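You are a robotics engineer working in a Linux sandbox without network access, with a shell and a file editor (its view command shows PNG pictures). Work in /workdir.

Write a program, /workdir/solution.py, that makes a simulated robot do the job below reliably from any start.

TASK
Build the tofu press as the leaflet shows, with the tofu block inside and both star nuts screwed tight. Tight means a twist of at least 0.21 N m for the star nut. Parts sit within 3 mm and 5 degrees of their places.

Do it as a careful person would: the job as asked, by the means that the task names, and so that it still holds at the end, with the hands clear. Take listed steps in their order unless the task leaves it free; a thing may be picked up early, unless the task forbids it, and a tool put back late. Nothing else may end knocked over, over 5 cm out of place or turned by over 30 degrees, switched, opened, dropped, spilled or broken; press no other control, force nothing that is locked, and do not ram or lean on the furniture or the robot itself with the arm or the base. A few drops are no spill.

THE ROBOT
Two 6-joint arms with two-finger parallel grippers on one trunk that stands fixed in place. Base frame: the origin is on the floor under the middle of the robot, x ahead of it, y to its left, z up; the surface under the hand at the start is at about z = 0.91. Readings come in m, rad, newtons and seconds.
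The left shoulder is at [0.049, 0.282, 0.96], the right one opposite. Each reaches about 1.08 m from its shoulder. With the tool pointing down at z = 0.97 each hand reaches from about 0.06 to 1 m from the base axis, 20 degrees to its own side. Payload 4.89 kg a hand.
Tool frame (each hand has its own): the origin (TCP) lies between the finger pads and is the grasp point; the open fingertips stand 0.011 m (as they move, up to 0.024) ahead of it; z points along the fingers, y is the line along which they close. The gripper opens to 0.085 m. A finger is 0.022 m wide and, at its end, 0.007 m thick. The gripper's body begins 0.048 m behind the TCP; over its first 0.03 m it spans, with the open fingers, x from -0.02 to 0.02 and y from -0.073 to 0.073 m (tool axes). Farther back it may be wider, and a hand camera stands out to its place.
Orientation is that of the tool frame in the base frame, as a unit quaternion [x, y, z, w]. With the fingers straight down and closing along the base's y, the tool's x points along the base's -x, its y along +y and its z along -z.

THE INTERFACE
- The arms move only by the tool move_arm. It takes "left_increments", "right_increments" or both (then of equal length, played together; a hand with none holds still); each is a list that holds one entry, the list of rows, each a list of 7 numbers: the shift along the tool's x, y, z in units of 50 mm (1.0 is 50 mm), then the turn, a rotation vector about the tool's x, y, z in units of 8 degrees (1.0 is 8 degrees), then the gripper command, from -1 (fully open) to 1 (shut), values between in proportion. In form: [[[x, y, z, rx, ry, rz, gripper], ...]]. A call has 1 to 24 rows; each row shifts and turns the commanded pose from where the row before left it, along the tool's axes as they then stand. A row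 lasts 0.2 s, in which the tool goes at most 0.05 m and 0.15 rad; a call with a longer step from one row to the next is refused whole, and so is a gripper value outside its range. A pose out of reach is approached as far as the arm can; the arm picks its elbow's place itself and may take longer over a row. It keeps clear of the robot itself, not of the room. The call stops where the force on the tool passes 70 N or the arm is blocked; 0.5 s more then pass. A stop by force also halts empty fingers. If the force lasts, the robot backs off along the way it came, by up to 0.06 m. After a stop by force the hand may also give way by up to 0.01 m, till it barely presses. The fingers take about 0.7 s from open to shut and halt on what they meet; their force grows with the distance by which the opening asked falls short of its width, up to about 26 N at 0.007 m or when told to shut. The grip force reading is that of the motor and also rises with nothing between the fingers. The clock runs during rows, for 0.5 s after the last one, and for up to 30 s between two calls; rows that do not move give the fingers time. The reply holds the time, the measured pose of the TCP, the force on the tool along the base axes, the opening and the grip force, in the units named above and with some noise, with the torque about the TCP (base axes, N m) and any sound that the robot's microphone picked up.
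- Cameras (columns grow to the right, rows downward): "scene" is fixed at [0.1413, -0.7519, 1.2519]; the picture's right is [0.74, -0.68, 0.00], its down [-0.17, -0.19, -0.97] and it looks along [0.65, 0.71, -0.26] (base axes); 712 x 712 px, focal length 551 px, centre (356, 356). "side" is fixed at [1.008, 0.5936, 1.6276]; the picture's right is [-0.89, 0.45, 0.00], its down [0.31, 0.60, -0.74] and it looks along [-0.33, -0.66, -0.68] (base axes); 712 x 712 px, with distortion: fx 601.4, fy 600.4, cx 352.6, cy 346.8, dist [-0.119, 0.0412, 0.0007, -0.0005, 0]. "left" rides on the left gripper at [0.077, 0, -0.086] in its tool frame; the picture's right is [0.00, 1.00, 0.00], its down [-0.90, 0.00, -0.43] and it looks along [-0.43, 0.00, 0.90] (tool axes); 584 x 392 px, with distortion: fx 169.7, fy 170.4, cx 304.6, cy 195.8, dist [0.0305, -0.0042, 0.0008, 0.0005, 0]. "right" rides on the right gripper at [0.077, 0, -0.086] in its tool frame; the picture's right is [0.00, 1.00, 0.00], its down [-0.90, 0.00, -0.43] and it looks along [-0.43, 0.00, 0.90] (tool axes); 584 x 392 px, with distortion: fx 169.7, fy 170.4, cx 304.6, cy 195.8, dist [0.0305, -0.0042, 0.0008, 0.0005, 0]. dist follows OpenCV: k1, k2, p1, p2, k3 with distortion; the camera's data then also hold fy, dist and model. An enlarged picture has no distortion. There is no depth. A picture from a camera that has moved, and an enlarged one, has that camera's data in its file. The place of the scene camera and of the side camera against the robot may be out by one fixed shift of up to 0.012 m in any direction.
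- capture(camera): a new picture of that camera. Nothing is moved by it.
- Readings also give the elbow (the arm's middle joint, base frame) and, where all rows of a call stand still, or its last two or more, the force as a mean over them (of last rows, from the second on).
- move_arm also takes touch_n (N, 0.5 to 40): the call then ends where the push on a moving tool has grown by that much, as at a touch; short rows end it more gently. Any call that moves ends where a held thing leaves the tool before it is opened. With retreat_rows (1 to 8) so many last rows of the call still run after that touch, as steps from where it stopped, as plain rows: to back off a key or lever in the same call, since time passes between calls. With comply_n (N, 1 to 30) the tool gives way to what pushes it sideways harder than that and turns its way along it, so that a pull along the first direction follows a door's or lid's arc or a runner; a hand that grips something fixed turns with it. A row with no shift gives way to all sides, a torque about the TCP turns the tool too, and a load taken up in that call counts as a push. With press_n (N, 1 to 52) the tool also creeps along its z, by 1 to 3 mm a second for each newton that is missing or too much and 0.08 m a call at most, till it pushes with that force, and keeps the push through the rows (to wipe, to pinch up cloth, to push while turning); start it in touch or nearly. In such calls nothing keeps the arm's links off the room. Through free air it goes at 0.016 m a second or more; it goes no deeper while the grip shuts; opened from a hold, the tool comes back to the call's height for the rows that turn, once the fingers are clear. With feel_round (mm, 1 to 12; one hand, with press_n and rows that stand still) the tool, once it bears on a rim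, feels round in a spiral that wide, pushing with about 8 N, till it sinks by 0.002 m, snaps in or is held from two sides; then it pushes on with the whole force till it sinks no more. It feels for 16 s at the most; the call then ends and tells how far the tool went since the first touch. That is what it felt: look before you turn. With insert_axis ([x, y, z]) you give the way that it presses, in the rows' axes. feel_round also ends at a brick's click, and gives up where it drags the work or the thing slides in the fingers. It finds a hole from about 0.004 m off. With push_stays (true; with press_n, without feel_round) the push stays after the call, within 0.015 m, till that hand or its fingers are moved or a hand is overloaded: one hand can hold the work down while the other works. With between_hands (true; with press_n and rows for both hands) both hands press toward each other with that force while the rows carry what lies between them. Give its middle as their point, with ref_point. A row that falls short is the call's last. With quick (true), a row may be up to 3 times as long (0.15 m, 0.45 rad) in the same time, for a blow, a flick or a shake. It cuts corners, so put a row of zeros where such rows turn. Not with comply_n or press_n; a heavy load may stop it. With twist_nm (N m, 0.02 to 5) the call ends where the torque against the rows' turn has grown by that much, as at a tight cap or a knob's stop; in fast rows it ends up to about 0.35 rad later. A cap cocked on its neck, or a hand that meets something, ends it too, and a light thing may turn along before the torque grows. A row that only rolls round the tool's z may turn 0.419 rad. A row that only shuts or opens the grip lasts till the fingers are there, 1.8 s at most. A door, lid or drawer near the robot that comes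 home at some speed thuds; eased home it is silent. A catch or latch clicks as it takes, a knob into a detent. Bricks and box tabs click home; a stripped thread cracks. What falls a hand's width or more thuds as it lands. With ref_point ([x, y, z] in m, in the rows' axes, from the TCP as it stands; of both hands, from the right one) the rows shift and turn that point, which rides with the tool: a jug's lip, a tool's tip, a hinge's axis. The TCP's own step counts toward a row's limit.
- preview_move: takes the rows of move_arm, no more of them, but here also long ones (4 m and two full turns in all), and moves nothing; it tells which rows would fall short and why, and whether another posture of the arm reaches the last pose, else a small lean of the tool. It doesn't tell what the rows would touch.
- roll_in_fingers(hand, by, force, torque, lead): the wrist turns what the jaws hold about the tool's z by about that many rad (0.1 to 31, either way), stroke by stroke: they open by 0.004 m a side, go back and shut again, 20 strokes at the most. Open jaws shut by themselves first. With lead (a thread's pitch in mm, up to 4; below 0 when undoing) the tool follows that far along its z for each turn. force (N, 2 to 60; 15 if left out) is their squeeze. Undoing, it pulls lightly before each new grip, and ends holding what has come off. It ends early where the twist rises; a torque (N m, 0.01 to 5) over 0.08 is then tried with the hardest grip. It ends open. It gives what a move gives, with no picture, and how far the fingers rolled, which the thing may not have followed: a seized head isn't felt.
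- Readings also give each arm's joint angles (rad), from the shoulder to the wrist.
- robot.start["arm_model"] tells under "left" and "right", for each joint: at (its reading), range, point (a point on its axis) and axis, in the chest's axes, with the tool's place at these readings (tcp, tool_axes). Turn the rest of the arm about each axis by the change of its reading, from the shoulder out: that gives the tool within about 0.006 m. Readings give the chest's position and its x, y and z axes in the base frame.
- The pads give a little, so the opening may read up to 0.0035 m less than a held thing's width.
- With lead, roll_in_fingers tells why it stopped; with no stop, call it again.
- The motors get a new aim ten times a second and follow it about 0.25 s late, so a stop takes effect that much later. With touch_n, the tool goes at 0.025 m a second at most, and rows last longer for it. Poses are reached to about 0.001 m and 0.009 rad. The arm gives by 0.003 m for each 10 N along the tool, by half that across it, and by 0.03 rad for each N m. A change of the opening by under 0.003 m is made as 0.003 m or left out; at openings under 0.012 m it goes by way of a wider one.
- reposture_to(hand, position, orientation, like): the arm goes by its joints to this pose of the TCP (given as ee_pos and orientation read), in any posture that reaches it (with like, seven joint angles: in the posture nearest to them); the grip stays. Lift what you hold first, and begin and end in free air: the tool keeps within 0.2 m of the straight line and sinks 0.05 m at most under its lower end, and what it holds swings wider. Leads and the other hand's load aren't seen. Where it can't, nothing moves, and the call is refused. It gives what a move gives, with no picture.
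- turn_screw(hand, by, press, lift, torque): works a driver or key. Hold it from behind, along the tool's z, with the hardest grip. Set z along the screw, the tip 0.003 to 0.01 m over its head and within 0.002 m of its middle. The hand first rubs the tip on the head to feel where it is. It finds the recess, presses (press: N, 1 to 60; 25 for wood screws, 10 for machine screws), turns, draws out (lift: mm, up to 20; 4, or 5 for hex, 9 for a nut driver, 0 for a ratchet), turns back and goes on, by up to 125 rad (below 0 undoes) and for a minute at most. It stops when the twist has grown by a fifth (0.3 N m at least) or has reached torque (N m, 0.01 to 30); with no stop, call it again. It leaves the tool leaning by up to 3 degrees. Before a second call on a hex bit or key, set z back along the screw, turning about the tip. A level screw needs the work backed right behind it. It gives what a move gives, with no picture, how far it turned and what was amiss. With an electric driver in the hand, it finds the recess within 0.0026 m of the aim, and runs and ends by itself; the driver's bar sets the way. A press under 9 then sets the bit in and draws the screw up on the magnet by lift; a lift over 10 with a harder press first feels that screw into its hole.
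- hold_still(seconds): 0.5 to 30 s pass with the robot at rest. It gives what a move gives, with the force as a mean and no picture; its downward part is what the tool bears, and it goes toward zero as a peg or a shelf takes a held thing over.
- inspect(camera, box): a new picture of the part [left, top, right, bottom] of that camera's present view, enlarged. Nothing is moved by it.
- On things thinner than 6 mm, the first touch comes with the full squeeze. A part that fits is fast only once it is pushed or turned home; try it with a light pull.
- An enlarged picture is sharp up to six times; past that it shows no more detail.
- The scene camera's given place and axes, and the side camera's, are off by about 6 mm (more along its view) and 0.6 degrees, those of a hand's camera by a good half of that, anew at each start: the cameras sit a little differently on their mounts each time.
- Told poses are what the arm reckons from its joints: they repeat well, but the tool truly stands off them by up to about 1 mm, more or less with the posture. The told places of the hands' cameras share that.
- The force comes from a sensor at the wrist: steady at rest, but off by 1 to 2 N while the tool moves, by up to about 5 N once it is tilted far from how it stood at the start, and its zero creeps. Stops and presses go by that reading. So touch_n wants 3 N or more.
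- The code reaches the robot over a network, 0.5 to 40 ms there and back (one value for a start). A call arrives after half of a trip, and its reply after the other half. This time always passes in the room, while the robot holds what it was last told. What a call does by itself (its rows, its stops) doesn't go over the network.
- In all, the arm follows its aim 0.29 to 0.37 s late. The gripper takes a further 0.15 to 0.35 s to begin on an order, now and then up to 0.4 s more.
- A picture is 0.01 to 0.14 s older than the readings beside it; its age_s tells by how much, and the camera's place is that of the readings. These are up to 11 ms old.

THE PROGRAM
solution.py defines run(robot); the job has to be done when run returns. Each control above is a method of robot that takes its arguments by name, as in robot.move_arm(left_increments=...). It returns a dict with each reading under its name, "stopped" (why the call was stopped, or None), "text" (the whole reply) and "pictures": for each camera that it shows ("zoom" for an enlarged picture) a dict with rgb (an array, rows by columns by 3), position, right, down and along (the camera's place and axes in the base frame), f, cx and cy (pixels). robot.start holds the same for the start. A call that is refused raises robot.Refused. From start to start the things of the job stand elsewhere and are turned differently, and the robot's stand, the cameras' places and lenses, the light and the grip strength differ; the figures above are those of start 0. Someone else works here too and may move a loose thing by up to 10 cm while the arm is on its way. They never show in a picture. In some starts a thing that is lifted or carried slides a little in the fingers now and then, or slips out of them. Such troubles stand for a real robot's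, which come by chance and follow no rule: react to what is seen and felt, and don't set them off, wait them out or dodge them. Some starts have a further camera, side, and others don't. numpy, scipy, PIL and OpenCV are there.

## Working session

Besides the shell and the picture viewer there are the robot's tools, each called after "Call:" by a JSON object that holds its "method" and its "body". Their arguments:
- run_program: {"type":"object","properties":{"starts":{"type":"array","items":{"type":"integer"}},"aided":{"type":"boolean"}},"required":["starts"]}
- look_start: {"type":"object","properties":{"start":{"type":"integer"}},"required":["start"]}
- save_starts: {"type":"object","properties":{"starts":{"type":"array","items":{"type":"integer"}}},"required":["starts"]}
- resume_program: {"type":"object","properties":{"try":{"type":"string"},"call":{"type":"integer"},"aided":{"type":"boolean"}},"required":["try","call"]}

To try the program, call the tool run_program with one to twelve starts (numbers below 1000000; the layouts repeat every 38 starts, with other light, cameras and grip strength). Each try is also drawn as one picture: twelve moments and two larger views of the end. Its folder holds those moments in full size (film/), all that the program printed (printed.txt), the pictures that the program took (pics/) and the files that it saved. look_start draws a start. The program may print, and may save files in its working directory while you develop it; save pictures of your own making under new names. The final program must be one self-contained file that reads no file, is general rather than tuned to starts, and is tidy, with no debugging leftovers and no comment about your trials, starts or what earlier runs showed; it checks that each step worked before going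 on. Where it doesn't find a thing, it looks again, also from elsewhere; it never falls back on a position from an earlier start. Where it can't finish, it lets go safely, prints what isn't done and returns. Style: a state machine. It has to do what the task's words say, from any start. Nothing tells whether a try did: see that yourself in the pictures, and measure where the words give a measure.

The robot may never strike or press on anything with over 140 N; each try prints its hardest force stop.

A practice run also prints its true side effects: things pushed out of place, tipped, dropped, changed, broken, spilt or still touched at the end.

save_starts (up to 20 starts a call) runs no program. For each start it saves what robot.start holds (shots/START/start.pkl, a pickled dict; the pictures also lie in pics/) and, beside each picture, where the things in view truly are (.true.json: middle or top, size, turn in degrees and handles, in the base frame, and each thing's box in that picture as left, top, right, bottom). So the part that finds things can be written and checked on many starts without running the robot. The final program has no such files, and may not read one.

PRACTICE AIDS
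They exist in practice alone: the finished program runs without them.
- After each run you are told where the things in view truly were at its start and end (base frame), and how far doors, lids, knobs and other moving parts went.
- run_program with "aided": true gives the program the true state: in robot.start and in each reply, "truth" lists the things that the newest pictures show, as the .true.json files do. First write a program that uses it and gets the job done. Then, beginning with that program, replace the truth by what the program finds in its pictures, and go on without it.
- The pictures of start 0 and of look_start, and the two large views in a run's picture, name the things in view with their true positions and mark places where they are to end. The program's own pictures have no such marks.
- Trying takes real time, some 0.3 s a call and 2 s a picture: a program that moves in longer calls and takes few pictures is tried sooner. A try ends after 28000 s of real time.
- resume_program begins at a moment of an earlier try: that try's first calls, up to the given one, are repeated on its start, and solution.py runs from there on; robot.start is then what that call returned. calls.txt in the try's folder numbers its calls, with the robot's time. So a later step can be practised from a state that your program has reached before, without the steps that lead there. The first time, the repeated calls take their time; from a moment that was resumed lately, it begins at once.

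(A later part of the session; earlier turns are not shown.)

View /workdir/runs/057_start122/film.png

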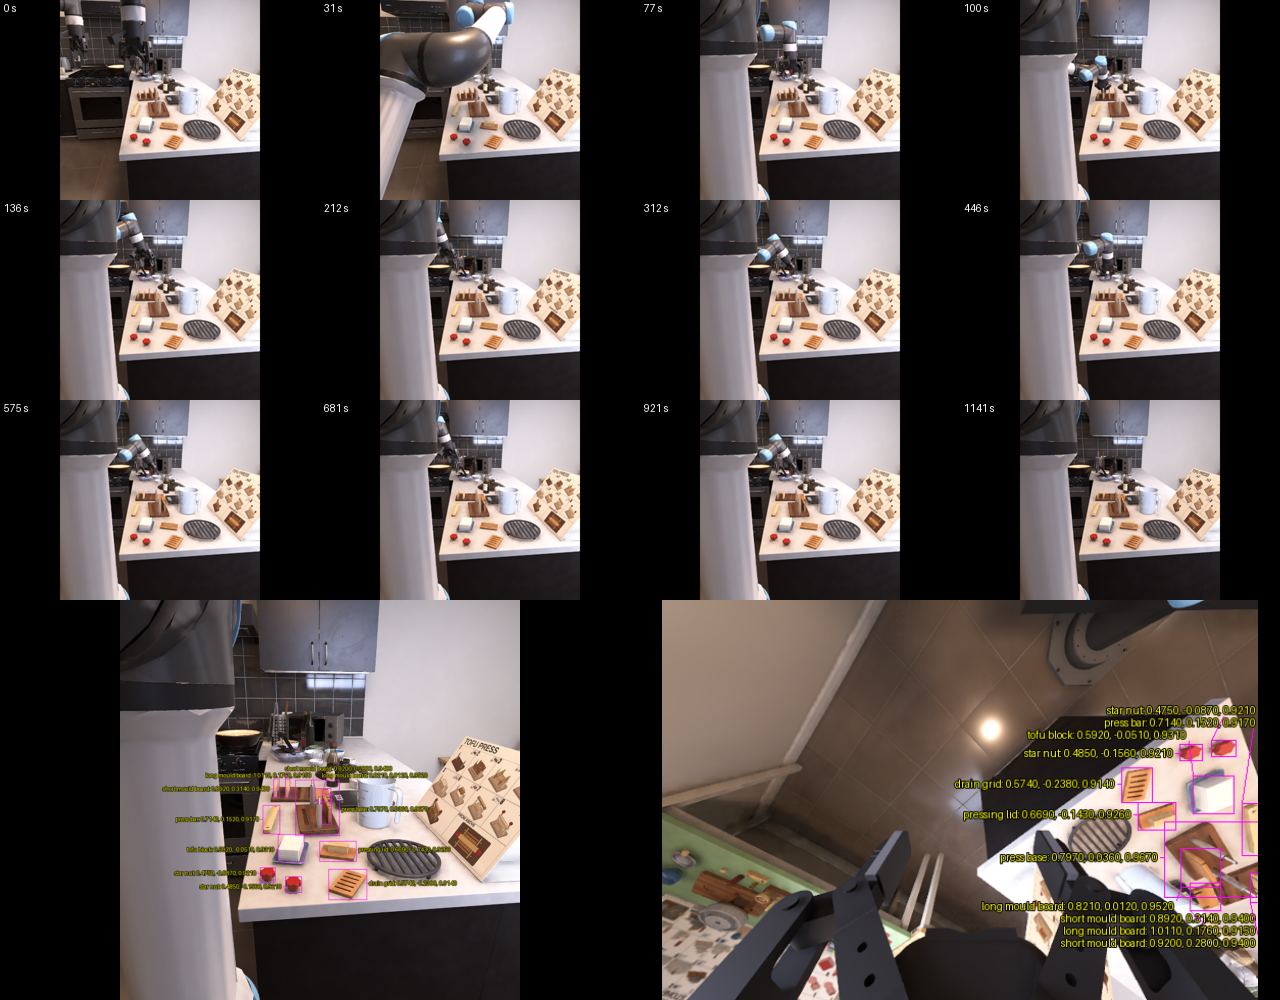

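```bash
cd /workdir && sed -n 1590,2159p solution.py
```

```text
                    and outside(self.kit, [middle + step]) <= max(outside(self.kit, [middle]), 5 * MM)):
                room = min(tree.query(outline[:, :2] + step[:2])[0].min(), 25 * MM)
                slides.append(Drag((length / 8 - room) / MM + 3 * self.whim * self.random.random(), None, None, step))
        top = middle - Relief(boxes).gap(middle[None]) * UP
        for slide in cheapest(slides)[:12]:
            options = []
            for arm, azimuth, tilt in itertools.product(arms, range(0, 360, 30), (0, 20, 35)):
                T = shift(*top) @ downward(azimuth * DEG, tilt * DEG) @ shift(z=-fingertip(0))
                cost = sum(self.reach_cost(arm, U, 30 * MM) + self.room_cost(arm, U, 0, beside[beside[:, 2] > top[2]])
                           for U in (T, shift(*slide.step) @ T))
                options.append(Drag(cost + tilt / 10, arm, T, slide.step))
            if cheapest(options):
                return cheapest(options)[0]
        return None


# ---------------------------------------------------------------------------
# The job, as a state machine
# ---------------------------------------------------------------------------

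State = enum.Enum("State", "SURVEY PLAN PULL FETCH CARRY INSERT ENGAGE SCREW TIGHTEN CHECK "
                           "RECOVER FIND DRAG RESCUE HAND_OVER SET_DOWN GIVE_UP FINISH DONE")

LOOKOUTS = [(0.8, 0.1), (0.43, -0.17), (0.6, 0.0), (0.9, 0.25), (0.4, 0.1), (0.7, -0.25), (0.65, 0.3), (0.35, -0.3)]
ASIDES = [(0.03, 0.0), (-0.1, -0.1), (-0.08, 0.12)]
TRIES, STATES_A_STEP = 9, 25
TIGHT = 0.42
TOFU_SQUEEZE = 5.5 * MM
SURE, LIKELY, STRAY = 0.6, 0.5, 0.14

NEAR = np.array([3 * MM, 3 * MM, 1 * MM, 0.1 * DEG, 0.1 * DEG, 2 * DEG])
GRIPPED = np.array([1.5 * MM, 1 * MM, 1.5 * MM, 0.3 * DEG, 0.4 * DEG, 0.4 * DEG])
SLID = np.array([8 * MM, 1 * MM, 8 * MM, 0.3 * DEG, 6 * DEG, 0.4 * DEG])
SEATED = np.array([1 * MM, 1 * MM, 1 * MM, 0.5 * DEG, 0.5 * DEG, 1 * DEG])
PROBES = [(0, 0), (0, 0), (1, 0), (-1, 0), (0, 1), (0, -1)]


def foot(kind):
    """The two ends of a part's underside."""
    return np.array([[-0.5, 0, 0], [0.5, 0, 0]]) * kind.size


def refit(views, shape, starts, boxes, near, far, margin, pivot=np.eye(4)):
    """Fit a shape as it is expected to stand, unless the views speak for a larger move by the margin."""
    small = best_of(fit(views, shape, T, boxes, MM, near, pivot, UPRIGHT) for T in starts)
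    large = fit(views, shape, small.pose, boxes, 10 * MM, far, pivot, UPRIGHT)
    return large if large.support > small.support + margin else small


class Job:
    def __init__(self, robot):
        self.arms = [Arm(robot, "right"), Arm(robot, "left")]
        self.cameras = {arm: HandCamera(arm) for arm in self.arms}
        self.watcher = FixedCamera(robot)
        self.scene = Scene()
        self.planner = Planner(self.scene, self.arms)
        self.parked, self.built = set(), []
        self.tries = self.visits = self.balks = 0
        self.squash = TOFU_SQUEEZE
        self.part = self.sought = self.hold = self.seized = None
        self.plan = self.pull = self.rescue = self.drag = None

    arm = property(lambda self: self.arms[0])
    camera = property(lambda self: self.cameras[self.arm])
    base = property(lambda self: self.scene.first(BASE))
    step = property(lambda self: len(self.built))
    kind = property(lambda self: LEAFLET[self.step])

    def run(self, state):
        while state is not State.DONE:
            self.visits += 1
            if self.tries > TRIES or self.visits > STATES_A_STEP * (self.step + 4):
                state = State.GIVE_UP
            try:
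                state = getattr(self, "on_" + state.name.lower())()
            except (Trouble, self.arm.robot.Refused) as trouble:
                print(f"{state.name.lower()}: {trouble}")
                self.tries, self.sought = self.tries + 1, getattr(trouble, "thing", None) or self.part
                state = State.DONE if state in (State.GIVE_UP, State.FINISH) else State.RECOVER

    # -- Arms and cameras ---------------------------------------------------

    def park(self, arm):
        if arm not in self.parked:
            spot = arm.shoulder + [0.42, math.copysign(0.26, arm.shoulder[1]), 0.32]
            arm.travel(shift(*spot) @ downward(math.pi), TRANSIT)
            self.parked.add(arm)

    def use(self, arm):
        """Work with this arm from now on; the other one stands aside."""
        self.arms.sort(key=lambda other: other is not arm)
        self.park(self.arms[1])
        self.parked.discard(arm)
        if self.base not in (None, self.sought) and not self.camera.calibrated:
            self.calibrate()

    def overlook(self, spot, aside=(0, 0), distance=0.42):
        """A view of the counter round a spot, from high over a place beside it; None if no arm gets there."""
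        target = np.array([spot[0], spot[1], COUNTER])
        arms = [arm for arm in self.arms if not self.scene.riders(arm)]
        options = [(arm, self.cameras[arm].vantage(target + [*aside, 0], distance, math.pi)) for arm in arms]
        options = [(arm, T) for arm, T in options if T is not None]
        if not options:
            return None
        arm, T = min(options, key=lambda option: lean(option[1]) + 0.25 * self.arms.index(option[0]))
        self.use(arm)
        arm.opening = arm.widest = OPENING
        arm.travel(T, TRANSIT)
        return self.camera.look(target + np.c_[circle(0.62 * distance), np.zeros(24)])

    def calibrate(self):
        """Look at the base with the wrist turned three ways, to learn how the camera sits."""
        base, views = self.base, []
        target = apply(base.pose, [0, 0, DECK * MM])
        outward = math.atan2(*(target - self.arm.shoulder)[1::-1])
        for turned, aside in ((180, 0), (70, 0.05), (290, -0.05)):
            T = self.camera.vantage(target + base.pose[:3, 0] * aside, 0.27, outward + turned * DEG)
            if T is not None:
                self.arm.opening = OPENING
                self.arm.travel(T, TRANSIT)
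                views.append(self.camera.look(base.points, 15))
        T = self.camera.calibrate(views, self.scene.shape(base), base.pose, self.scene.boxes(base))
        if not self.camera.calibrated:
            raise Trouble("the views of the base do not agree", base)
        base.put(T, None)

    def locate(self, view, part, reach):
        """Refresh a resting part's pose from a view. Tells how far it moved."""
        if part.views:
            result = refine(part.views + [view], part.kind, part.pose, self.scene.boxes(part))
            proven = self.scene.measure(view, part, result.pose, MM, SEATED)
        else:
            proven = result = self.scene.measure(view, part, part.pose, reach)
        if proven.firm < (0.5 if part.carrier else 0.75) * part.kind.proof or proven.seen < 0.15:
            raise Trouble(f"the {part.kind.name} is not where it was", part)
        moved = part.kind.apart(result.pose, part.pose)
        part.put(result.pose, part.carrier, part.views)
        return moved

    # -- Taking and letting go ----------------------------------------------

    def approach(self, part, hold):
        """Bring the open fingers over a part, and follow it to where the camera shows it."""
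        arm = self.arm
        arm.opening = arm.widest = hold.opening
        things = [part.carrier, part] if part.carrier else [part]
        for _ in range(3):
            arm.travel(arm.within_reach(part.pose @ backed(part.kind, hold, STAND_OFF), 6 * MM), TRANSIT)
            view = self.camera.look(np.vstack([thing.points for thing in things]), 20)
            if sum(self.locate(view, thing, reach) for thing, reach in zip(things, (12 * MM, 3 * MM))) < 6 * MM:
                return
        raise Trouble(f"the {part.kind.name} does not keep still", part)

    def seize(self, part, hold):
        """Go in round a part and shut the fingers on it."""
        arm = self.arm
        ready = part.pose @ backed(part.kind, hold, 8 * MM)
        arm.move(ready, speed=CARRY)
        if hold.opening < hold.width + RELEASE_BY:
            arm.settle(ready, np.array([[0, 0, fingertip(hold.width)]]), 0.5 * MM)
        if arm.feel(part.pose @ hold.tool, SLOW):
            self.balks += 1
            raise Trouble(f"the fingers met something on the way to the {part.kind.name}", part)
        self.seized = arm.aim
        if part.kind is TOFU:
            self.squeeze(part, hold)
        else:
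            arm.grip(0)
            if abs(arm.gap - hold.width) > 3.5 * MM:
                raise Trouble(f"the fingers missed the {part.kind.name}", part)

    def squeeze(self, tofu, hold):
        """Measure the tofu, bring the pads up to it, and shut them by just as much as holds it."""
        view, boxes = self.camera.look(tofu.points, 10), self.scene.boxes(tofu)
        across = max(np.arange(46, 54.5, 0.5),
                     key=lambda width: fit([view], tofu_shape(width), tofu.pose, boxes, 2 * MM).support)
        width = hold.width + (across - TOFU.grip.width) * MM
        self.arm.grip(width + 0.8 * MM)
        self.arm.grip(width - self.squash)
        if self.arm.reading["stopped"]:
            raise Trouble("the tofu gave way in the fingers")

    def take(self, hold):
        self.use(hold.arm)
        self.approach(self.part, hold)
        self.seize(self.part, hold)
        self.hold = hold

    def lift_off(self):
        """Lift the seized part free. Soft tofu shows only in a picture whether it has come along."""
        part, rest = self.part, self.part.pose
        part.put(rest, self.arm)
        self.arm.lift(12 * MM, SLOW)
        if part.kind is TOFU and self.reckon([self.camera.look(part.points, 10)]) > 3 * MM:
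            part.put(rest, None)
            self.squash = min(self.squash + 0.3 * MM, TOFU_SQUEEZE + 0.6 * MM)
            raise Trouble("the tofu slides in the fingers")
        self.arm.lift(first_lift(part.kind) - 12 * MM, CARRY)

    def reckon(self, views):
        """Refresh the way that the part sits in the fingers. Tells how far it has slid in them."""
        part, tool, boxes = self.part, self.hold.tool, self.scene.boxes(self.part)
        local = twist(untwist(part.local @ tool) * [1, 0, 1, 0, 1, 0]) @ inv(tool)
        starts = [self.arm.pose @ shift(0, y * MM) @ local for y in (0, -0.8, 0.8)]
        shape = tofu_shape(self.arm.gap / MM - 0.7) if part.kind is TOFU else part.kind.shape
        held = refit(views, shape, starts, boxes, GRIPPED, SLID, 0.06 / len(views), tool)
        if held.support < LIKELY:
            starts = self.arm.swings(shift(z=-8 * MM) @ starts[0])[::2]
            slipped = best_of(fit(views, shape, T, boxes, 10 * MM, SLID, tool, UPRIGHT) for T in starts)
            held = slipped if slipped.support > held.support + 0.1 else held
        slide = norm((held.pose @ tool - self.arm.pose)[:3, 3])
        if held.support < 0.47 or slide > 22 * MM:
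            raise Trouble(f"the {part.kind.name} is not seen in the fingers")
        part.put(held.pose, self.arm)
        return slide

    def still_held(self):
        if self.part.kind is not TOFU:
            return self.arm.gap > self.hold.width - 4 * MM
        try:
            return self.reckon([self.camera.look(self.part.points, 10)]) < 15 * MM
        except Trouble:
            return False

    def let_go(self, opening, lift):
        self.arm.grip(opening)
        self.arm.lift(lift, 2 * SLOW)

    def put_down(self):
        """Set the held part down at its home or, failing that, where it was seized."""
        part, arm, force = self.part, self.arm, min(self.part.kind.push, TOUCH)
        home = self.planner.setting(part, self.hold._replace(tool=inv(part.local)))[1]
        over = shift(z=first_lift(part.kind)) @ (self.seized if home is None else home)
        arm.travel(arm.within_reach(over, 3 * MM), TRANSIT, CARRY)
        goal = shift(z=COUNTER - part.points[:, 2].min()) @ arm.aim if home is None else home
        arm.feel(shift(z=5 * MM) @ goal, SLOW, force)
        arm.feel(shift(z=-MM) @ goal, CREEP, force)
        part.put(part.pose, None)
        self.let_go(self.hold.opening, 40 * MM)

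    # -- Placing ------------------------------------------------------------

    def free_seats(self):
        """The seats that are left for this kind of part, the farthest first."""
        filled = [part.local for part in self.built if part.kind is self.kind]
        seats = [seat for seat in self.kind.seats if all(norm((T - seat)[:2, 3]) > 20 * MM for T in filled)]
        return sorted(seats, key=lambda seat: -norm((self.base.pose @ seat)[:2, 3]))

    def on_stud(self):
        """The seats over which the part stands upright, if it is a nut."""
        local = inv(self.base.pose) @ self.part.pose
        return [seat for seat in self.free_seats()
                if self.kind is NUT and local[2, 2] > 0.98 and norm((local - seat)[:3, 3] * [3, 3, 1]) < 12 * MM]

    def watch(self, reach):
        """Look at the press and the part from the hand and from the side, and refresh the press's pose."""
        part, base, scene = self.part, self.base, self.scene
        points = np.vstack([base.points, part.points])
        views = [self.camera.look(points), self.watcher.look(points, self.arm.boxes + self.arms[1].boxes)]
        base.put(on_counter(base.pose), None)
        shape = loaded(BASE, [(other.kind, other.local) for other in self.built])
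        boxes = part.kind.shape.boxes_at(part.pose) + [box for other in scene.others(base)
                                                       for box in other.kind.shape.boxes_at(other.pose)]
        press = fit(views[:1], shape, base.pose, boxes, reach, NEAR)
        if press.firm < 0.38:
            raise Trouble("the press is not where it was", base)
        base.put(press.pose, None)
        return views if self.watcher.align(views[1], shape, base.pose, boxes) else views[:1]

    def seated(self, part, views, proof):
        """Whether the views show a part where it has been built in."""
        result = refit(views, part.kind.shape, [part.pose], self.scene.boxes(part), SEATED, LOOSE, 0.07)
        return result.support > proof and part.kind.sits(result.pose, part.pose)

    def tool_for(self, height, offset=(0, 0)):
        """The tool's pose that holds the part over its seat, its underside at this height on the base."""
        seat = self.plan.seat
        return self.base.pose @ shift(z=height - seat[2, 3]) @ seat @ shift(*offset) @ inv(self.part.local)

    def heights(self):
        """How high on the base the two ends of the part's underside are."""
        return apply(inv(self.base.pose) @ self.part.pose, foot(self.kind))[:, 2]

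    def line_up(self, offset=(0, 0)):
        """Hover just over the entry, as exactly as the pictures and the arm allow."""
        arm, kind = self.arm, self.kind
        for _ in range(3):
            if self.heights().min() > kind.entry + 5 * HOVER:
                arm.move(self.tool_for(kind.entry + 4 * HOVER), speed=CARRY)
            if arm.feel(self.tool_for(kind.entry + HOVER, offset), SLOW):
                arm.lift(3 * HOVER, SLOW)
            self.reckon(self.watch(3 * MM))
            error = untwist(inv(arm.pose) @ self.tool_for(kind.entry + HOVER, offset))
            if norm(error[:3]) < 2.5 * MM and norm(error[3:]) < 1 * DEG:
                break
        arm.settle(self.tool_for(kind.entry + HOVER, offset), apply(self.part.local, foot(kind)), kind.play)

    def tick_off(self):
        self.built.append(self.part)
        self.tries = self.balks = self.planner.whim = 0
        return State.PLAN

    # -- States of the build ------------------------------------------------

    def on_survey(self):
        aside = ASIDES[self.tries % 3] if self.tries else (0, 0)
        for kinds, extras in (([BASE], []), (ON_COUNTER, [SCALE])):
            for spot in LOOKOUTS:
                view = self.scene.missing(kinds) and self.overlook(spot, aside)
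                if view:
                    self.scene.scan(view, self.scene.missing(kinds + extras))
            if self.scene.missing(kinds):
                raise Trouble("not found: " + ", ".join(kind.name for kind in self.scene.missing(kinds)))
        self.planner.note_kit()
        return State.PLAN

    def on_plan(self):
        """Choose the next part, a fallen one first, and the way to get it to its seat."""
        if self.step == len(LEAFLET):
            return State.FINISH
        parts = [part for part in self.scene.parts if part.kind is self.kind and part not in self.built]
        for self.part in sorted(parts, key=lambda part: (not part.views, -norm(part.pose[:2, 3]))):
            seats = self.on_stud() or self.free_seats()[:1 if self.kind is NUT else 2]
            self.plan, self.pull, self.rescue = self.planner.plan(self.part, seats, self.arms), None, None
            if not self.plan or self.plan.cost > 12:
                self.pull = self.planner.pull(self.part, seats, self.arms)
                if self.part.views or not (self.plan or self.pull or self.part.at_home):
                    self.rescue = self.planner.rescue(self.part, seats, self.arms)
            options = [(self.plan, State.FETCH), (self.pull, State.PULL), (self.rescue, State.RESCUE)]
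            options = sorted((option.cost, state.value) for option, state in options if option)
            if not self.part.carrier and (not options or self.balks > 1) and (len(parts) == 1 or self.tries < 5):
                self.drag = self.planner.drag(self.part, self.arms)
                if self.drag:
                    return State.DRAG
            if options:
                return State(options[0][1])
        raise Trouble(f"no way to take the {self.kind.name}")

    def on_pull(self):
        """Slide the rack or the base. A filled press goes briskly and borne down: judder would shift the tofu."""
        pull, hold, shares = self.pull, self.pull.hold, np.linspace(0, 1, 17)
        self.use(hold.arm)
        self.approach(pull.handle, hold)
        self.seize(pull.handle, hold)
        if pull.handle.kind is BAR:
            self.arm.move(shift(z=-3 * MM) @ self.arm.aim, speed=CREEP)
            shares = np.linspace(0, 1 + 2 * MM / norm(pull.step), 6)
        start = self.arm.aim
        self.arm.play([slid(pull, share) @ start for share in shares[1:]], touch_n=16)
        pull.thing.put(on_counter(self.arm.pose @ inv(start) @ pull.thing.pose), None)
        self.let_go(hold.width + RELEASE_BY, 50 * MM)
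        self.locate(self.camera.look(pull.thing.points, 15), pull.thing, 8 * MM)
        return State.PLAN

    def on_fetch(self):
        self.take(self.plan)
        if self.on_stud():
            return State.SCREW
        self.lift_off()
        return State.CARRY

    def on_carry(self):
        """Bring the part over its seat. Till a short board locks the long ones, a mishap may have tipped them."""
        self.use(self.plan.arm)
        goal = self.arm.within_reach(self.tool_for(HEADROOM - COUNTER))
        self.arm.travel(goal, goal[2, 3], CARRY)
        views = self.watch(10 * MM)
        self.reckon(views)
        for board in self.built if self.tries and self.step <= LEAFLET.index(SHORT) else []:
            if not self.seated(board, views, 0.52):
                print(f"carry: a {board.kind.name} has to be set in again")
                self.built.remove(board)
                board.put(board.pose, None)
                self.plan = None
                return State.SET_DOWN
        return State.ENGAGE if self.kind is NUT else State.INSERT

    def on_insert(self):
        """Lower the part by touch. If it tips because one end has caught, try again toward the other end."""
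        arm, kind, part = self.arm, self.kind, self.part
        lowest, along = lowest_carry(kind), 0.0
        for probe in PROBES:
            self.line_up(np.multiply(probe, 0.9 * MM) + [along, 0])
            arm.feel(shift(z=lowest - self.heights().mean()) @ arm.aim, CREEP, kind.push)
            self.reckon(self.watch(2 * MM))
            rear, front = self.heights()
            if max(rear, front) < lowest + 3 * MM:
                part.put(self.base.pose @ self.plan.seat, self.base)
                self.let_go(self.plan.width + RELEASE_BY, 30 * MM)
                return State.CHECK
            if abs(rear - front) > 2 * MM:
                along += math.copysign(1.2 * MM, rear - front)
            arm.lift(kind.entry + 2 * HOVER - min(rear, front), SLOW)
        raise Trouble(f"the {kind.name} does not go in")

    def on_engage(self):
        self.line_up()
        self.arm.play([self.arm.aim] * 8, press_n=6)
        if abs(self.heights().mean() - STUD_TOP * MM) > 2.5 * MM:
            raise Trouble("the nut does not sit on its stud")
        return State.SCREW

    def on_screw(self):
        self.part.put(self.base.pose @ self.plan.seat, self.base)
        for _ in range(3):
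            if self.arm.call("roll_in_fingers", by=31, lead=1.25, torque=0.22):
                return State.TIGHTEN
        raise Trouble("the nut turns without coming down")

    def on_tighten(self):
        """Bear down on the nut, so that the press can't turn on the counter, and twist."""
        arm = self.arm
        arm.grip(0)
        rest = arm.read("wrist_torque")[2]
        arm.move(shift(z=-6 * MM) @ arm.aim, speed=CREEP)
        for _ in range(30):
            arm.play([arm.aim @ turn(z=3 * DEG)])
            if arm.read("wrist_torque")[2] - rest > TIGHT:
                self.let_go(arm.gap + 14 * MM, 40 * MM)
                return State.CHECK
        raise Trouble("the nut does not get tight")

    def on_check(self):
        part, views = self.part, self.watch(5 * MM)
        if part.kind is NUT:
            turned = (part.pose @ turn(z=angle * DEG) for angle in (-20, 0, 20))
            part.put(best_of(fit(views, NUT.shape, T, self.scene.boxes(part), 3 * MM) for T in turned).pose, self.base)
        if not self.seated(part, views, 0.47):
            raise Trouble(f"the {part.kind.name} does not sit in its place")
        return self.tick_off()

    def on_finish(self):
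        self.park(self.arm)
        print("The press is built.")
        return State.DONE

    # -- States that mend a trouble -----------------------------------------

    def on_recover(self):
        """Get the hands clear. A part that is still held is tried again or put back; anything else is sought."""
        if self.part is None:
            self.scene.parts = [part for part in self.scene.parts if part is not self.sought]
            return State.SURVEY
        part, self.planner.whim, self.watcher.aligned = self.part, self.tries - 1, False
        self.arms.sort(key=lambda arm: (arm is not part.carrier, arm in self.parked))
        if part.carrier is self.base or part.carrier is self.arm and not self.still_held():
            part.put(part.pose, None)
        for arm in reversed(self.arms):
            if arm is not part.carrier and arm not in self.parked:
                arm.release(RELEASE_BY)
                arm.back(45 * MM)
        self.use(self.arm)
        if part.carrier is not self.arm:
            return State.FIND
        self.arm.lift(HEADROOM - part.points[:, 2].min(), 2 * SLOW)
        return self.resume() if self.sought is part else State.FIND

    def resume(self):
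        if self.part.carrier not in self.arms:
            return State.PLAN
        return State.CARRY if self.hold is self.plan and self.tries % 3 else State.SET_DOWN

    def on_find(self):
        """Look for the sought thing round its last place, then at its home, then all over the counter."""
        thing, sightings = self.sought, []
        kinds = [kind for kind in ON_COUNTER if kind is not thing.kind or not kind.seats]
        last = thing.pose[:2, 3]
        for spot in [last, thing.home[:2, 3]] + sorted(LOOKOUTS, key=lambda spot: norm(spot - last)):
            views = []
            for view in filter(None, (self.overlook(spot, aside, 0.36) for aside in ASIDES)):
                views.append(view)
                if thing in self.scene.scan(view, kinds + self.scene.missing([SCALE])):
                    self.sought = None
                    return self.resume()
            if thing.kind.seats and len(views) > 1:
                known = [(other.kind.shape, other.pose) for other in self.scene.others(thing)]
                hints = [thing.home] + [self.base.pose @ seat for seat in self.free_seats() if thing is self.part]
                T, worth = Search(views, thing.kind, known).best(spot, hints)
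                if worth > LIKELY and outside(self.planner.kit, [T[:3, 3]]) < STRAY:
                    sightings.append((worth, T, views))
                    if worth > SURE:
                        return self.found(thing, *sightings[-1])
        self.tries += 3
        if not sightings:
            raise Trouble(f"the {thing.kind.name} was not found", thing)
        return self.found(thing, *max(sightings, key=lambda sighting: sighting[0]))

    def found(self, part, worth, T, views):
        """Note how a part was found: in a seat, at its home, upright on the counter or anyhow."""
        for seat in self.free_seats() if part is self.part and part.kind is not NUT and worth > SURE else []:
            place = self.base.pose @ seat
            seated = fit(views, part.kind.shape, place, self.scene.boxes(part), MM, SEATED)
            if part.kind.sits(T, place) or part.kind.apart(T, place) < 6 * MM and seated.support > worth - 0.03:
                part.put(place, self.base)
                return self.tick_off()
        if part.kind.sits(T, part.home):
            part.put(part.home, part.origin[0])
        elif part.kind.sits(T, on_counter(T)):
            part.put(on_counter(T), None)
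        else:
            part.put(T, None, views)
        return State.PLAN

    def on_drag(self):
        """Press on the part with the shut fingers and slide it to where they can get round it."""
        drag = self.drag
        self.use(drag.arm)
        arm = self.arm
        arm.opening = 0.0
        arm.travel(arm.within_reach(drag.tool @ shift(z=-STAND_OFF), 3 * MM), TRANSIT)
        arm.feel(drag.tool @ shift(z=5 * MM), SLOW, min(self.kind.push, TOUCH))
        arm.play([arm.aim] * 4 + arm.path(arm.aim, shift(*drag.step) @ arm.aim, SLOW), press_n=min(self.kind.push, 6))
        arm.back(STAND_OFF)
        self.part.put(shift(*drag.step) @ self.part.pose, None)
        self.sought, self.balks, self.planner.whim = self.part, 0, self.tries
        self.tries += 1
        return State.FIND

    def on_rescue(self):
        if self.rescue.second and not self.cameras[self.rescue.second.arm].calibrated:
            self.use(self.rescue.second.arm)
        self.take(self.rescue.first)
        self.lift_off()
        return State.HAND_OVER if self.rescue.second else State.SET_DOWN

    def on_hand_over(self):
        part, (giver, taker), hold = self.part, self.arms, self.rescue.second
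        giver.travel(self.rescue.meeting @ self.hold.tool, TRANSIT + 20 * MM, CARRY)
        self.parked.discard(taker)
        taker.opening = taker.widest = hold.opening
        ready = part.pose @ backed(part.kind, hold, STAND_OFF)
        apart = unit((giver.pose - ready)[:3, 2] * [1, 1, 0]) * 0.1
        taker.move(shift(*apart) @ ready, ready)
        views = [self.cameras[arm].look(part.points, 15) for arm in self.arms]
        boxes = giver.boxes + taker.boxes
        seen = best_of(refine(views, part.kind, T, boxes, TUMBLED / 2) for T in giver.swings(part.pose))
        if seen.support < 0.45:
            raise Trouble(f"the {part.kind.name} is not seen in the fingers")
        part.put(seen.pose, giver)
        self.arms.reverse()
        self.seize(part, hold)
        part.put(taker.pose @ inv(hold.tool), taker)
        self.hold = self.plan = hold
        giver.release(OPEN_BY)
        giver.back(45 * MM)
        giver.move(shift(*-apart) @ giver.aim)
        self.park(giver)
        return State.CARRY if isinstance(hold, Plan) else State.SET_DOWN

    def on_set_down(self):
        self.use(self.part.carrier)
        self.put_down()
        self.sought = self.part
        return State.FIND

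    def on_give_up(self):
        print("Not done: " + ", ".join(kind.name for kind in LEAFLET[self.step:]))
        for arm in self.arms[:]:
            if self.scene.riders(arm):
                self.arms.sort(key=lambda other: other is not arm)
                self.put_down()
            elif arm not in self.parked:
                arm.release(RELEASE_BY)
                arm.back(45 * MM)
            self.park(arm)
        return State.DONE


def run(robot):
    Job(robot).run(State.SURVEY)
```

```bash
cd /workdir && cat dev/lg.sh; cat runs/057_start122/printed.txt; head -c 1500 runs/057_start122/calls.txt; echo; sed -n '45,260p' runs/057_start122/calls.txt | cut -c1-150 | awk '{print}' | head -220
```

```text
#!/bin/bash
# lg.sh RUN FROM TO : log between two call numbers, without scan/align noise
awk -F'[][]' -v a=$2 -v b=$3 '$2>=a && $2<=b' /workdir/runs/$1*/log.txt | grep -v " scan \| align \| calibrate \| refine \| best_of " | sed 's/; the commanded pose.*{}/ /; s/  */ /g' | cut -c1-${4:-190}
carry: stopped in row 5 (left hand): the held thing left the tool; the commanded pose is now the measured one
Not done: long board, short board, short board, drain grid, tofu, lid, bar, star nut, star nut
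1 3.4 s move_arm
2 6.9 s move_arm
3 6.9 s inspect
4 10.6 s move_arm
5 10.7 s inspect
6 15.2 s move_arm
7 15.2 s inspect
8 20.8 s move_arm
9 23.3 s move_arm
10 23.3 s inspect
11 30.9 s move_arm
12 30.9 s inspect
13 48.0 s move_arm
14 48.0 s inspect
15 61.3 s move_arm
16 66.5 s move_arm
17 66.5 s inspect
18 71.0 s move_arm
19 71.0 s inspect
20 76.6 s move_arm
21 79.1 s move_arm
22 79.1 s inspect
23 88.3 s move_arm
24 91.4 s move_arm
25 91.5 s inspect
26 92.7 s move_arm
27 95.2 s move_arm
28 96.5 s move_arm
29 100.4 s move_arm
30 101.7 s move_arm
31 103.8 s move_arm
32 103.8 s inspect
33 107.6 s move_arm
34 107.6 s inspect
35 108.8 s move_arm
36 111.7 s move_arm
37 113.2 s move_arm
38 114.9 s move_arm
39 116.4 s move_arm
40 117.9 s move_arm
41 119.2 s move_arm
42 121.3 s move_arm
43 126.6 s move_arm
44 126.7 s inspect
45 136.1 s move_arm
46 136.1 s inspect
47 146.9 s move_arm
48 147.0 s inspect
49 180.2 s move_arm
50 181.3 s move_arm
51 183.4 s move_arm
52 185.1 s move_arm
53 186.8 s move_arm
54 192.3 s move_arm
55 193.4 s move_arm
56 193.4 s inspect
57 202.3 s move_arm
58 202.3 s inspect
59 212.1 s move_arm
60 212.1 s inspect
61 244.8 s move_arm
62 246.5 s move_arm
63 248.5 s move_arm
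64 250.2 s move_arm
65 251.9 s move_arm
66 257.5 s move_arm
67 259.2 s move_arm
68 259.2 s inspect
69 268.4 s move_arm
70 268.4 s inspect
71 278.5 s move_arm
72 278.5 s inspect
73 312.5 s move_arm
74 314.2 s move_arm
75 316.2 s move_arm
76 317.9 s move_arm
77 319.6 s move_arm
78 325.1 s move_arm
7
45 136.1 s move_arm
46 136.1 s inspect
47 146.9 s move_arm
48 147.0 s inspect
49 180.2 s move_arm
50 181.3 s move_arm
51 183.4 s move_arm
52 185.1 s move_arm
53 186.8 s move_arm
54 192.3 s move_arm
55 193.4 s move_arm
56 193.4 s inspect
57 202.3 s move_arm
58 202.3 s inspect
59 212.1 s move_arm
60 212.1 s inspect
61 244.8 s move_arm
62 246.5 s move_arm
63 248.5 s move_arm
64 250.2 s move_arm
65 251.9 s move_arm
66 257.5 s move_arm
67 259.2 s move_arm
68 259.2 s inspect
69 268.4 s move_arm
70 268.4 s inspect
71 278.5 s move_arm
72 278.5 s inspect
73 312.5 s move_arm
74 314.2 s move_arm
75 316.2 s move_arm
76 317.9 s move_arm
77 319.6 s move_arm
78 325.1 s move_arm
79 326.8 s move_arm
80 326.8 s inspect
81 336.4 s move_arm
82 336.4 s inspect
83 347.0 s move_arm
84 347.0 s inspect
85 379.1 s move_arm
86 380.2 s move_arm
87 382.1 s move_arm
88 383.8 s move_arm
89 385.5 s move_arm
90 391.0 s move_arm
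91 392.1 s move_arm
92 392.1 s inspect
93 401.8 s move_arm
94 401.8 s inspect
95 412.2 s move_arm
96 412.3 s inspect
97 445.9 s move_arm
98 447.2 s move_arm
99 447.3 s inspect
100 448.5 s move_arm
101 451.2 s move_arm
102 452.5 s move_arm
103 454.2 s move_arm
104 455.7 s move_arm
105 460.2 s move_arm
106 460.2 s inspect
107 460.3 s inspect
108 464.1 s move_arm
109 465.8 s move_arm
110 465.8 s inspect
111 465.8 s inspect
112 467.6 s move_arm
113 468.6 s move_arm
114 469.7 s move_arm
115 472.0 s move_arm
116 472.0 s inspect
117 472.1 s inspect
118 474.2 s move_arm
119 475.1 s move_arm
120 475.1 s inspect
121 475.1 s inspect
122 476.8 s move_arm
123 479.3 s move_arm
124 479.4 s inspect
125 479.4 s inspect
126 481.7 s move_arm
127 483.2 s move_arm
128 483.2 s inspect
129 483.2 s inspect
130 485.0 s move_arm
131 487.3 s move_arm
132 487.3 s inspect
133 487.3 s inspect
134 489.2 s move_arm
135 490.9 s move_arm
136 491.0 s inspect
137 491.0 s inspect
138 499.1 s move_arm
139 504.6 s move_arm
140 505.9 s move_arm
141 507.9 s move_arm
142 509.6 s move_arm
143 511.4 s move_arm
144 516.9 s move_arm
145 518.6 s move_arm
146 518.6 s inspect
147 528.5 s move_arm
148 528.6 s inspect
149 540.2 s move_arm
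150 540.2 s inspect
151 574.7 s move_arm
152 576.4 s move_arm
153 578.7 s move_arm
154 580.4 s move_arm
155 582.1 s move_arm
156 587.6 s move_arm
157 589.3 s move_arm
158 589.3 s inspect
159 599.6 s move_arm
160 599.7 s inspect
161 610.9 s move_arm
162 610.9 s inspect
163 644.2 s move_arm
164 645.9 s move_arm
165 648.3 s move_arm
166 650.0 s move_arm
167 651.7 s move_arm
168 657.2 s move_arm
169 658.9 s move_arm
170 658.9 s inspect
171 669.4 s move_arm
172 669.5 s inspect
173 680.8 s move_arm
174 680.8 s inspect
175 714.7 s move_arm
176 716.4 s move_arm
177 718.6 s move_arm
178 720.3 s move_arm
179 722.0 s move_arm
180 727.5 s move_arm
181 729.2 s move_arm
182 729.2 s inspect
183 739.3 s move_arm
184 739.3 s inspect
185 750.6 s move_arm
186 750.6 s inspect
187 784.0 s move_arm
188 785.7 s move_arm
189 787.9 s move_arm
190 789.6 s move_arm
191 791.3 s move_arm
192 796.8 s move_arm
193 798.5 s move_arm
194 798.5 s inspect
195 808.8 s move_arm
196 808.8 s inspect
197 820.5 s move_arm
198 820.5 s inspect
199 853.6 s move_arm
200 855.3 s move_arm
201 857.6 s move_arm
202 859.4 s move_arm
203 861.1 s move_arm
204 866.6 s move_arm
205 868.3 s move_arm
206 868.3 s inspect
207 878.3 s move_arm
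208 878.3 s inspect
209 889.5 s move_arm
210 889.5 s inspect
211 921.2 s move_arm
212 923.0 s move_arm
213 925.2 s move_arm
214 926.9 s move_arm
215 928.6 s move_arm
216 934.1 s move_arm
217 935.9 s move_arm
218 935.9 s inspect
219 946.2 s move_arm
220 946.3 s inspect
221 956.9 s move_arm
222 956.9 s inspect
223 989.8 s move_arm
224 991.5 s move_arm
225 993.8 s move_arm
226 995.5 s move_arm
227 997.2 s move_arm
228 1002.9 s move_arm
229 1004.8 s move_arm
230 1004.8 s inspect
231 1014.5 s move_arm
232 1014.5 s inspect
233 1025.2 s move_arm
234 1025.2 s inspect
235 1056.6 s move_arm
236 1058.3 s move_arm
237 1060.8 s move_arm
238 1062.5 s move_arm
239 1064.2 s move_arm
240 1069.7 s move_arm
241 1071.4 s move_arm
242 1071.4 s inspect
243 1080.9 s move_arm
244 1081.0 s inspect
245 1091.5 s move_arm
246 1091.5 s inspect
247 1123.3 s move_arm
248 1125.0 s move_arm
249 1127.5 s move_arm
250 1129.2 s move_arm
251 1130.8 s move_arm
252 1132.2 s move_arm
253 1134.3 s move_arm
254 1139.8 s move_arm
255 1141.3 s move_arm
```

```bash
cd /workdir && cat dev/tape.py; cat dev/zs.py; cat dev/hooks.py | head -80; ls runs/057_start122 | head
```

```text
"""tape.py RUN [last call]: runs the present code against the recorded pictures of an unaided try."""
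import sys,json; sys.path.insert(0,'/workdir/dev')
from rp import *
class End(BaseException): pass
class Fake:
    Refused=KeyError
    def __init__(s,run,last):
        s.tape=Tape(run); d=glob.glob(f'/workdir/runs/{run}*')[0]; s.q=[c for c in s.tape.calls if c<=last]
        s.start=dict(load_start(int(d.split('start')[1])%38)); s.start['pictures']={}
        for n in('scene','left','right'):
            f=glob.glob(d+f'/pics/*_{n}.png')[0]; p=json.load(open(f[:-3]+'json')); p['rgb']=np.array(Image.open(f).convert('RGB')); s.start['pictures'][n]=p
        s.start['stopped']=None; s.mount=pose([.077,0,-.086],np.eye(3))
        ref=load_start(int(d.split('start')[1])%38)
        s.nom={h:inv(pose(ref[h+'_ee_pos'],Rotation.from_quat(ref[h+'_orientation']).as_matrix()))@told_pose(ref['pictures'][h]) for h in('left','right')}
        for h in s.nom: s.set(s.start,h,told_pose(s.start['pictures'][h])@inv(s.nom[h]))
        s.r=dict(s.start); s.last=s.r; s.width=.01
    def set(s,r,h,T): r[h+'_ee_pos']=T[:3,3].copy(); r[h+'_orientation']=Rotation.from_matrix(T[:3,:3]).as_quat()
    def move_arm(s,**k):
        for h in s.nom:
            if h+'_increments' in k:
                T=[a for a in JOB[0].arms if a.side==h][0].aim
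                for row in k[h+'_increments'][0]: T=T@twist(np.r_[np.array(row[:3])*ROW_SHIFT,np.array(row[3:6])*ROW_TURN])
                s.set(s.r,h,T); s.r[h+'_finger_gap']=max((1-row[6])/2*OPENING,s.width)
        return s.r
    def inspect(s,camera,box):
        if not s.q: raise End
        c=s.q.pop(0); CALLS[0]=c; p=s.tape.pic(c)
        if camera in s.nom:
            T=told_pose(p)@inv(s.nom[camera]); was=np.array(s.r[camera+'_ee_pos']); s.set(s.r,camera,T)
            if norm(T[:3,3]-was)>2.5*MM: P('   TAPE differs by',(T[:3,3]-was)/MM)
        return {'pictures':{'zoom':p}}
def play(run,last,cls=Job):
    os.makedirs('/tmp/tp',exist_ok=True); os.chdir('/tmp/tp'); hooks.Saver=lambda f:type('N',(),{'dump':lambda *a:0})()
    f=Fake(run,last); JOB[0]=job=cls(f)
    seize=job.seize
    def seize_(part,hold): f.width=hold.width; return seize(part,hold)
    job.seize=seize_
    try: job.run(State.SURVEY)
    except End: pass
    return job
if __name__=='__main__': play(sys.argv[1],int(sys.argv[2]))
"""zs.py RUN call call ... : sheet of the zoom pictures of those calls."""
import sys,glob,cv2,numpy as np,json
d=glob.glob(f'/workdir/runs/{sys.argv[1]}*')[0]
calls=[int(l.split()[0]) for l in open(d+'/calls.txt') if 'inspect' in l]
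files=sorted(glob.glob(d+'/pics/*zoom.png'),key=lambda f:int(f.split('/')[-1].split('_')[0]))
print(len(calls),len(files))
ims=[]
for c in map(int,sys.argv[2:]):
    f=files[calls.index(c)]; im=cv2.imread(f); cv2.putText(im,str(c),(5,25),0,.8,(0,255,0),2); ims.append(im)
H=max(i.shape[0] for i in ims); rows=[]
for k in range(0,len(ims),2): rows.append(np.hstack([np.pad(i,((0,H-i.shape[0]),(0,4),(0,0))) for i in ims[k:k+2]]))
W=max(r.shape[1] for r in rows); cv2.imwrite('/workdir/viz/m.png',np.vstack([np.pad(r,((0,4),(0,W-r.shape[1]),(0,0))) for r in rows]))
"""Development harness: logs states, moves and fits, and keeps every view with its fits."""
import sys,os,time,pickle,traceback; sys.path[:0]=['/workdir/src','/workdir/dev']
import g_job, e_scene, c_vision, d_arm, f_plan
from g_job import *
np.set_printoptions(suppress=True,linewidth=220,precision=2)
U=np.r_[[MM]*3,[DEG]*3]
VIEWS=[]; T0=time.time(); JOB=[None]; CALLS=[0]
LOG=[None]; SIM=[0]
def P(*a):
    if LOG[0] is None: LOG[0]=open('log.txt','w')
    print(f'[{CALLS[0]}]',*a,file=LOG[0],flush=True)
def print_(*a): P('PRINT',*a); print(*a)
g_job.print=print_
class Proxy:
    def __init__(s,robot): s._r=robot; s.start=robot.start; s.Refused=robot.Refused; s.last=robot.start
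    def __getattr__(s,name):
        f=getattr(s._r,name)
        def call(**k):
            CALLS[0]+=1; r=f(**k); s.last=r; SIM[0]=r.get('time_s',SIM[0])
            extra={a:b for a,b in r.items() if not a.startswith(('left_','right_','chest','text','pictures','truth','stopped','time_s','stops so','taken')) and 'joints allow' not in a and 'times;' not in a}
            if r.get('stopped') or extra: P('   !',name,r.get('stopped'),extra,*[f"{h[0]}F {r[h+'_contact_force']} gap {r[h+'_finger_gap']}" for h in('left','right') if h+'_increments' in k or k.get('hand')==h])
            return r
        return call
def name_of(shape):
    for k in(BASE,RACK,SCALE,LONG,SHORT,GRID,TOFU,LID,BAR,NUT):
        n=len(k.shape.samples)
        if shape is k.shape or len(shape.samples)>=n and np.allclose(shape.samples[:n],k.shape.samples): return k.name
    return 'tofu'
_fit=c_vision.fit
def fit_(views,shape,T,boxes=(),reach=6*MM,sigma=FLAT,pivot=np.eye(4),axes=IN_PLANE):
    r=_fit(views,shape,T,boxes,reach,sigma,pivot,axes)
    f=sys._getframe(1)
    while f.f_code.co_name in('measure','<genexpr>','<listcomp>','refit'): f=f.f_back
    caller=f.f_code.co_name
    if caller not in('<lambda>','gone'): note(views,shape,T,boxes,r,caller,reach,sigma,pivot,axes)
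    return r
def note(views,shape,T,boxes,r,caller,reach=0,sigma=None,pivot=None,axes=None):
    for view in views:
        if hasattr(view,'log'): view.log['fits'].append(dict(name=name_of(shape),caller=caller,samples=shape.samples.astype(np.float32),own=shape.boxes,T=T,boxes=list(boxes),reach=reach,sigma=sigma,pivot=pivot,axes=axes,result=r,camera=view.camera))
    if caller!='scan' or r.support>.45:
        P(f"     v{'+'.join(str(v.log['n']) for v in views)} {caller} {name_of(shape)} r{reach/MM:.0f} sup {r.support:.2f} firm {r.firm:.2f} seen {r.seen:.2f} d",untwist(inv(T)@r.pose)/U, np.round(r.pose[:3,3],3).tolist() if caller=='scan' else '')
for m in(g_job,e_scene): m.fit=fit_
_refine=g_job.refine
def refine_(views,kind,T,boxes,*a):
    r=_refine(views,kind,T,boxes,*a); note(views,kind.shape,T,boxes,r,'refine'); return r
g_job.refine=refine_
_View=c_vision.View
class View_(_View):
    def __init__(s,picture,camera,blinds=()):
        super().__init__(picture,camera,blinds)
        pic={k:v for k,v in picture.items() if k!='rgb'}; pic['png']=cv2.imencode('.png',np.asarray(picture['rgb']))[1]
        s.log=dict(n=len(VIEWS),call=CALLS[0],pic=pic,camera=camera,blinds=list(blinds),fits=[]); VIEWS.append(s.log)
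e_scene.View=View_
def wrap_(cls,name,before=None,after=None):
    f=getattr(cls,name)
    def g(s,*a,**k):
        n=CALLS[0]
        if before: before(s,*a,**k)
        r=f(s,*a,**k)
        if after: after(s,r,CALLS[0]-n,*a,**k)
        return r
    setattr(cls,name,g)
def truth_rel(job):
    tr=job.arm.robot.last.get('truth') or []
    return '; '.join(f"{t['name'][:9]} {t['centre']} {t['yaw']:.0f} t{t['tilt']}" for t in tr if job.part and t['name'][:4] in(job.part.kind.name[:4],'pres'))
KINDS={k.name:k for k in vars(g_job).values() if isinstance(k,Kind)}
class Saver(pickle.Pickler):
    def persistent_id(s,o):
        if isinstance(o,Kind): return o.name
        if isinstance(o,Proxy): return 'robot'
        if isinstance(o,dict) and 'left_ee_pos' in o: return 'reading'
CAP=[2400]
def entering(s,st):
    if time.time()-T0>CAP[0]: s.visits=999
    P(f'== {st.name} step {s.step} {s.arm.side} sim {SIM[0]} real {time.time()-T0:.0f} cpu {time.process_time():.0f}')
    os.makedirs('states',exist_ok=True); Saver(open(f'states/{CALLS[0]}.pkl','wb')).dump((s.__dict__,st.name,CALLS[0]))
for st in State:
    if st is not State.DONE: wrap_(Job,'on_'+st.name.lower(),lambda s,st=st:entering(s,st))
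def restore(path,robot):
    class Loader(pickle.Unpickler):
calls.txt
film
film.png
pics
printed.txt
solution.py
```

```bash
cd /workdir && python dev/zs.py 057_start122 44 46 48 56 99 146
```

```text
71 71
```

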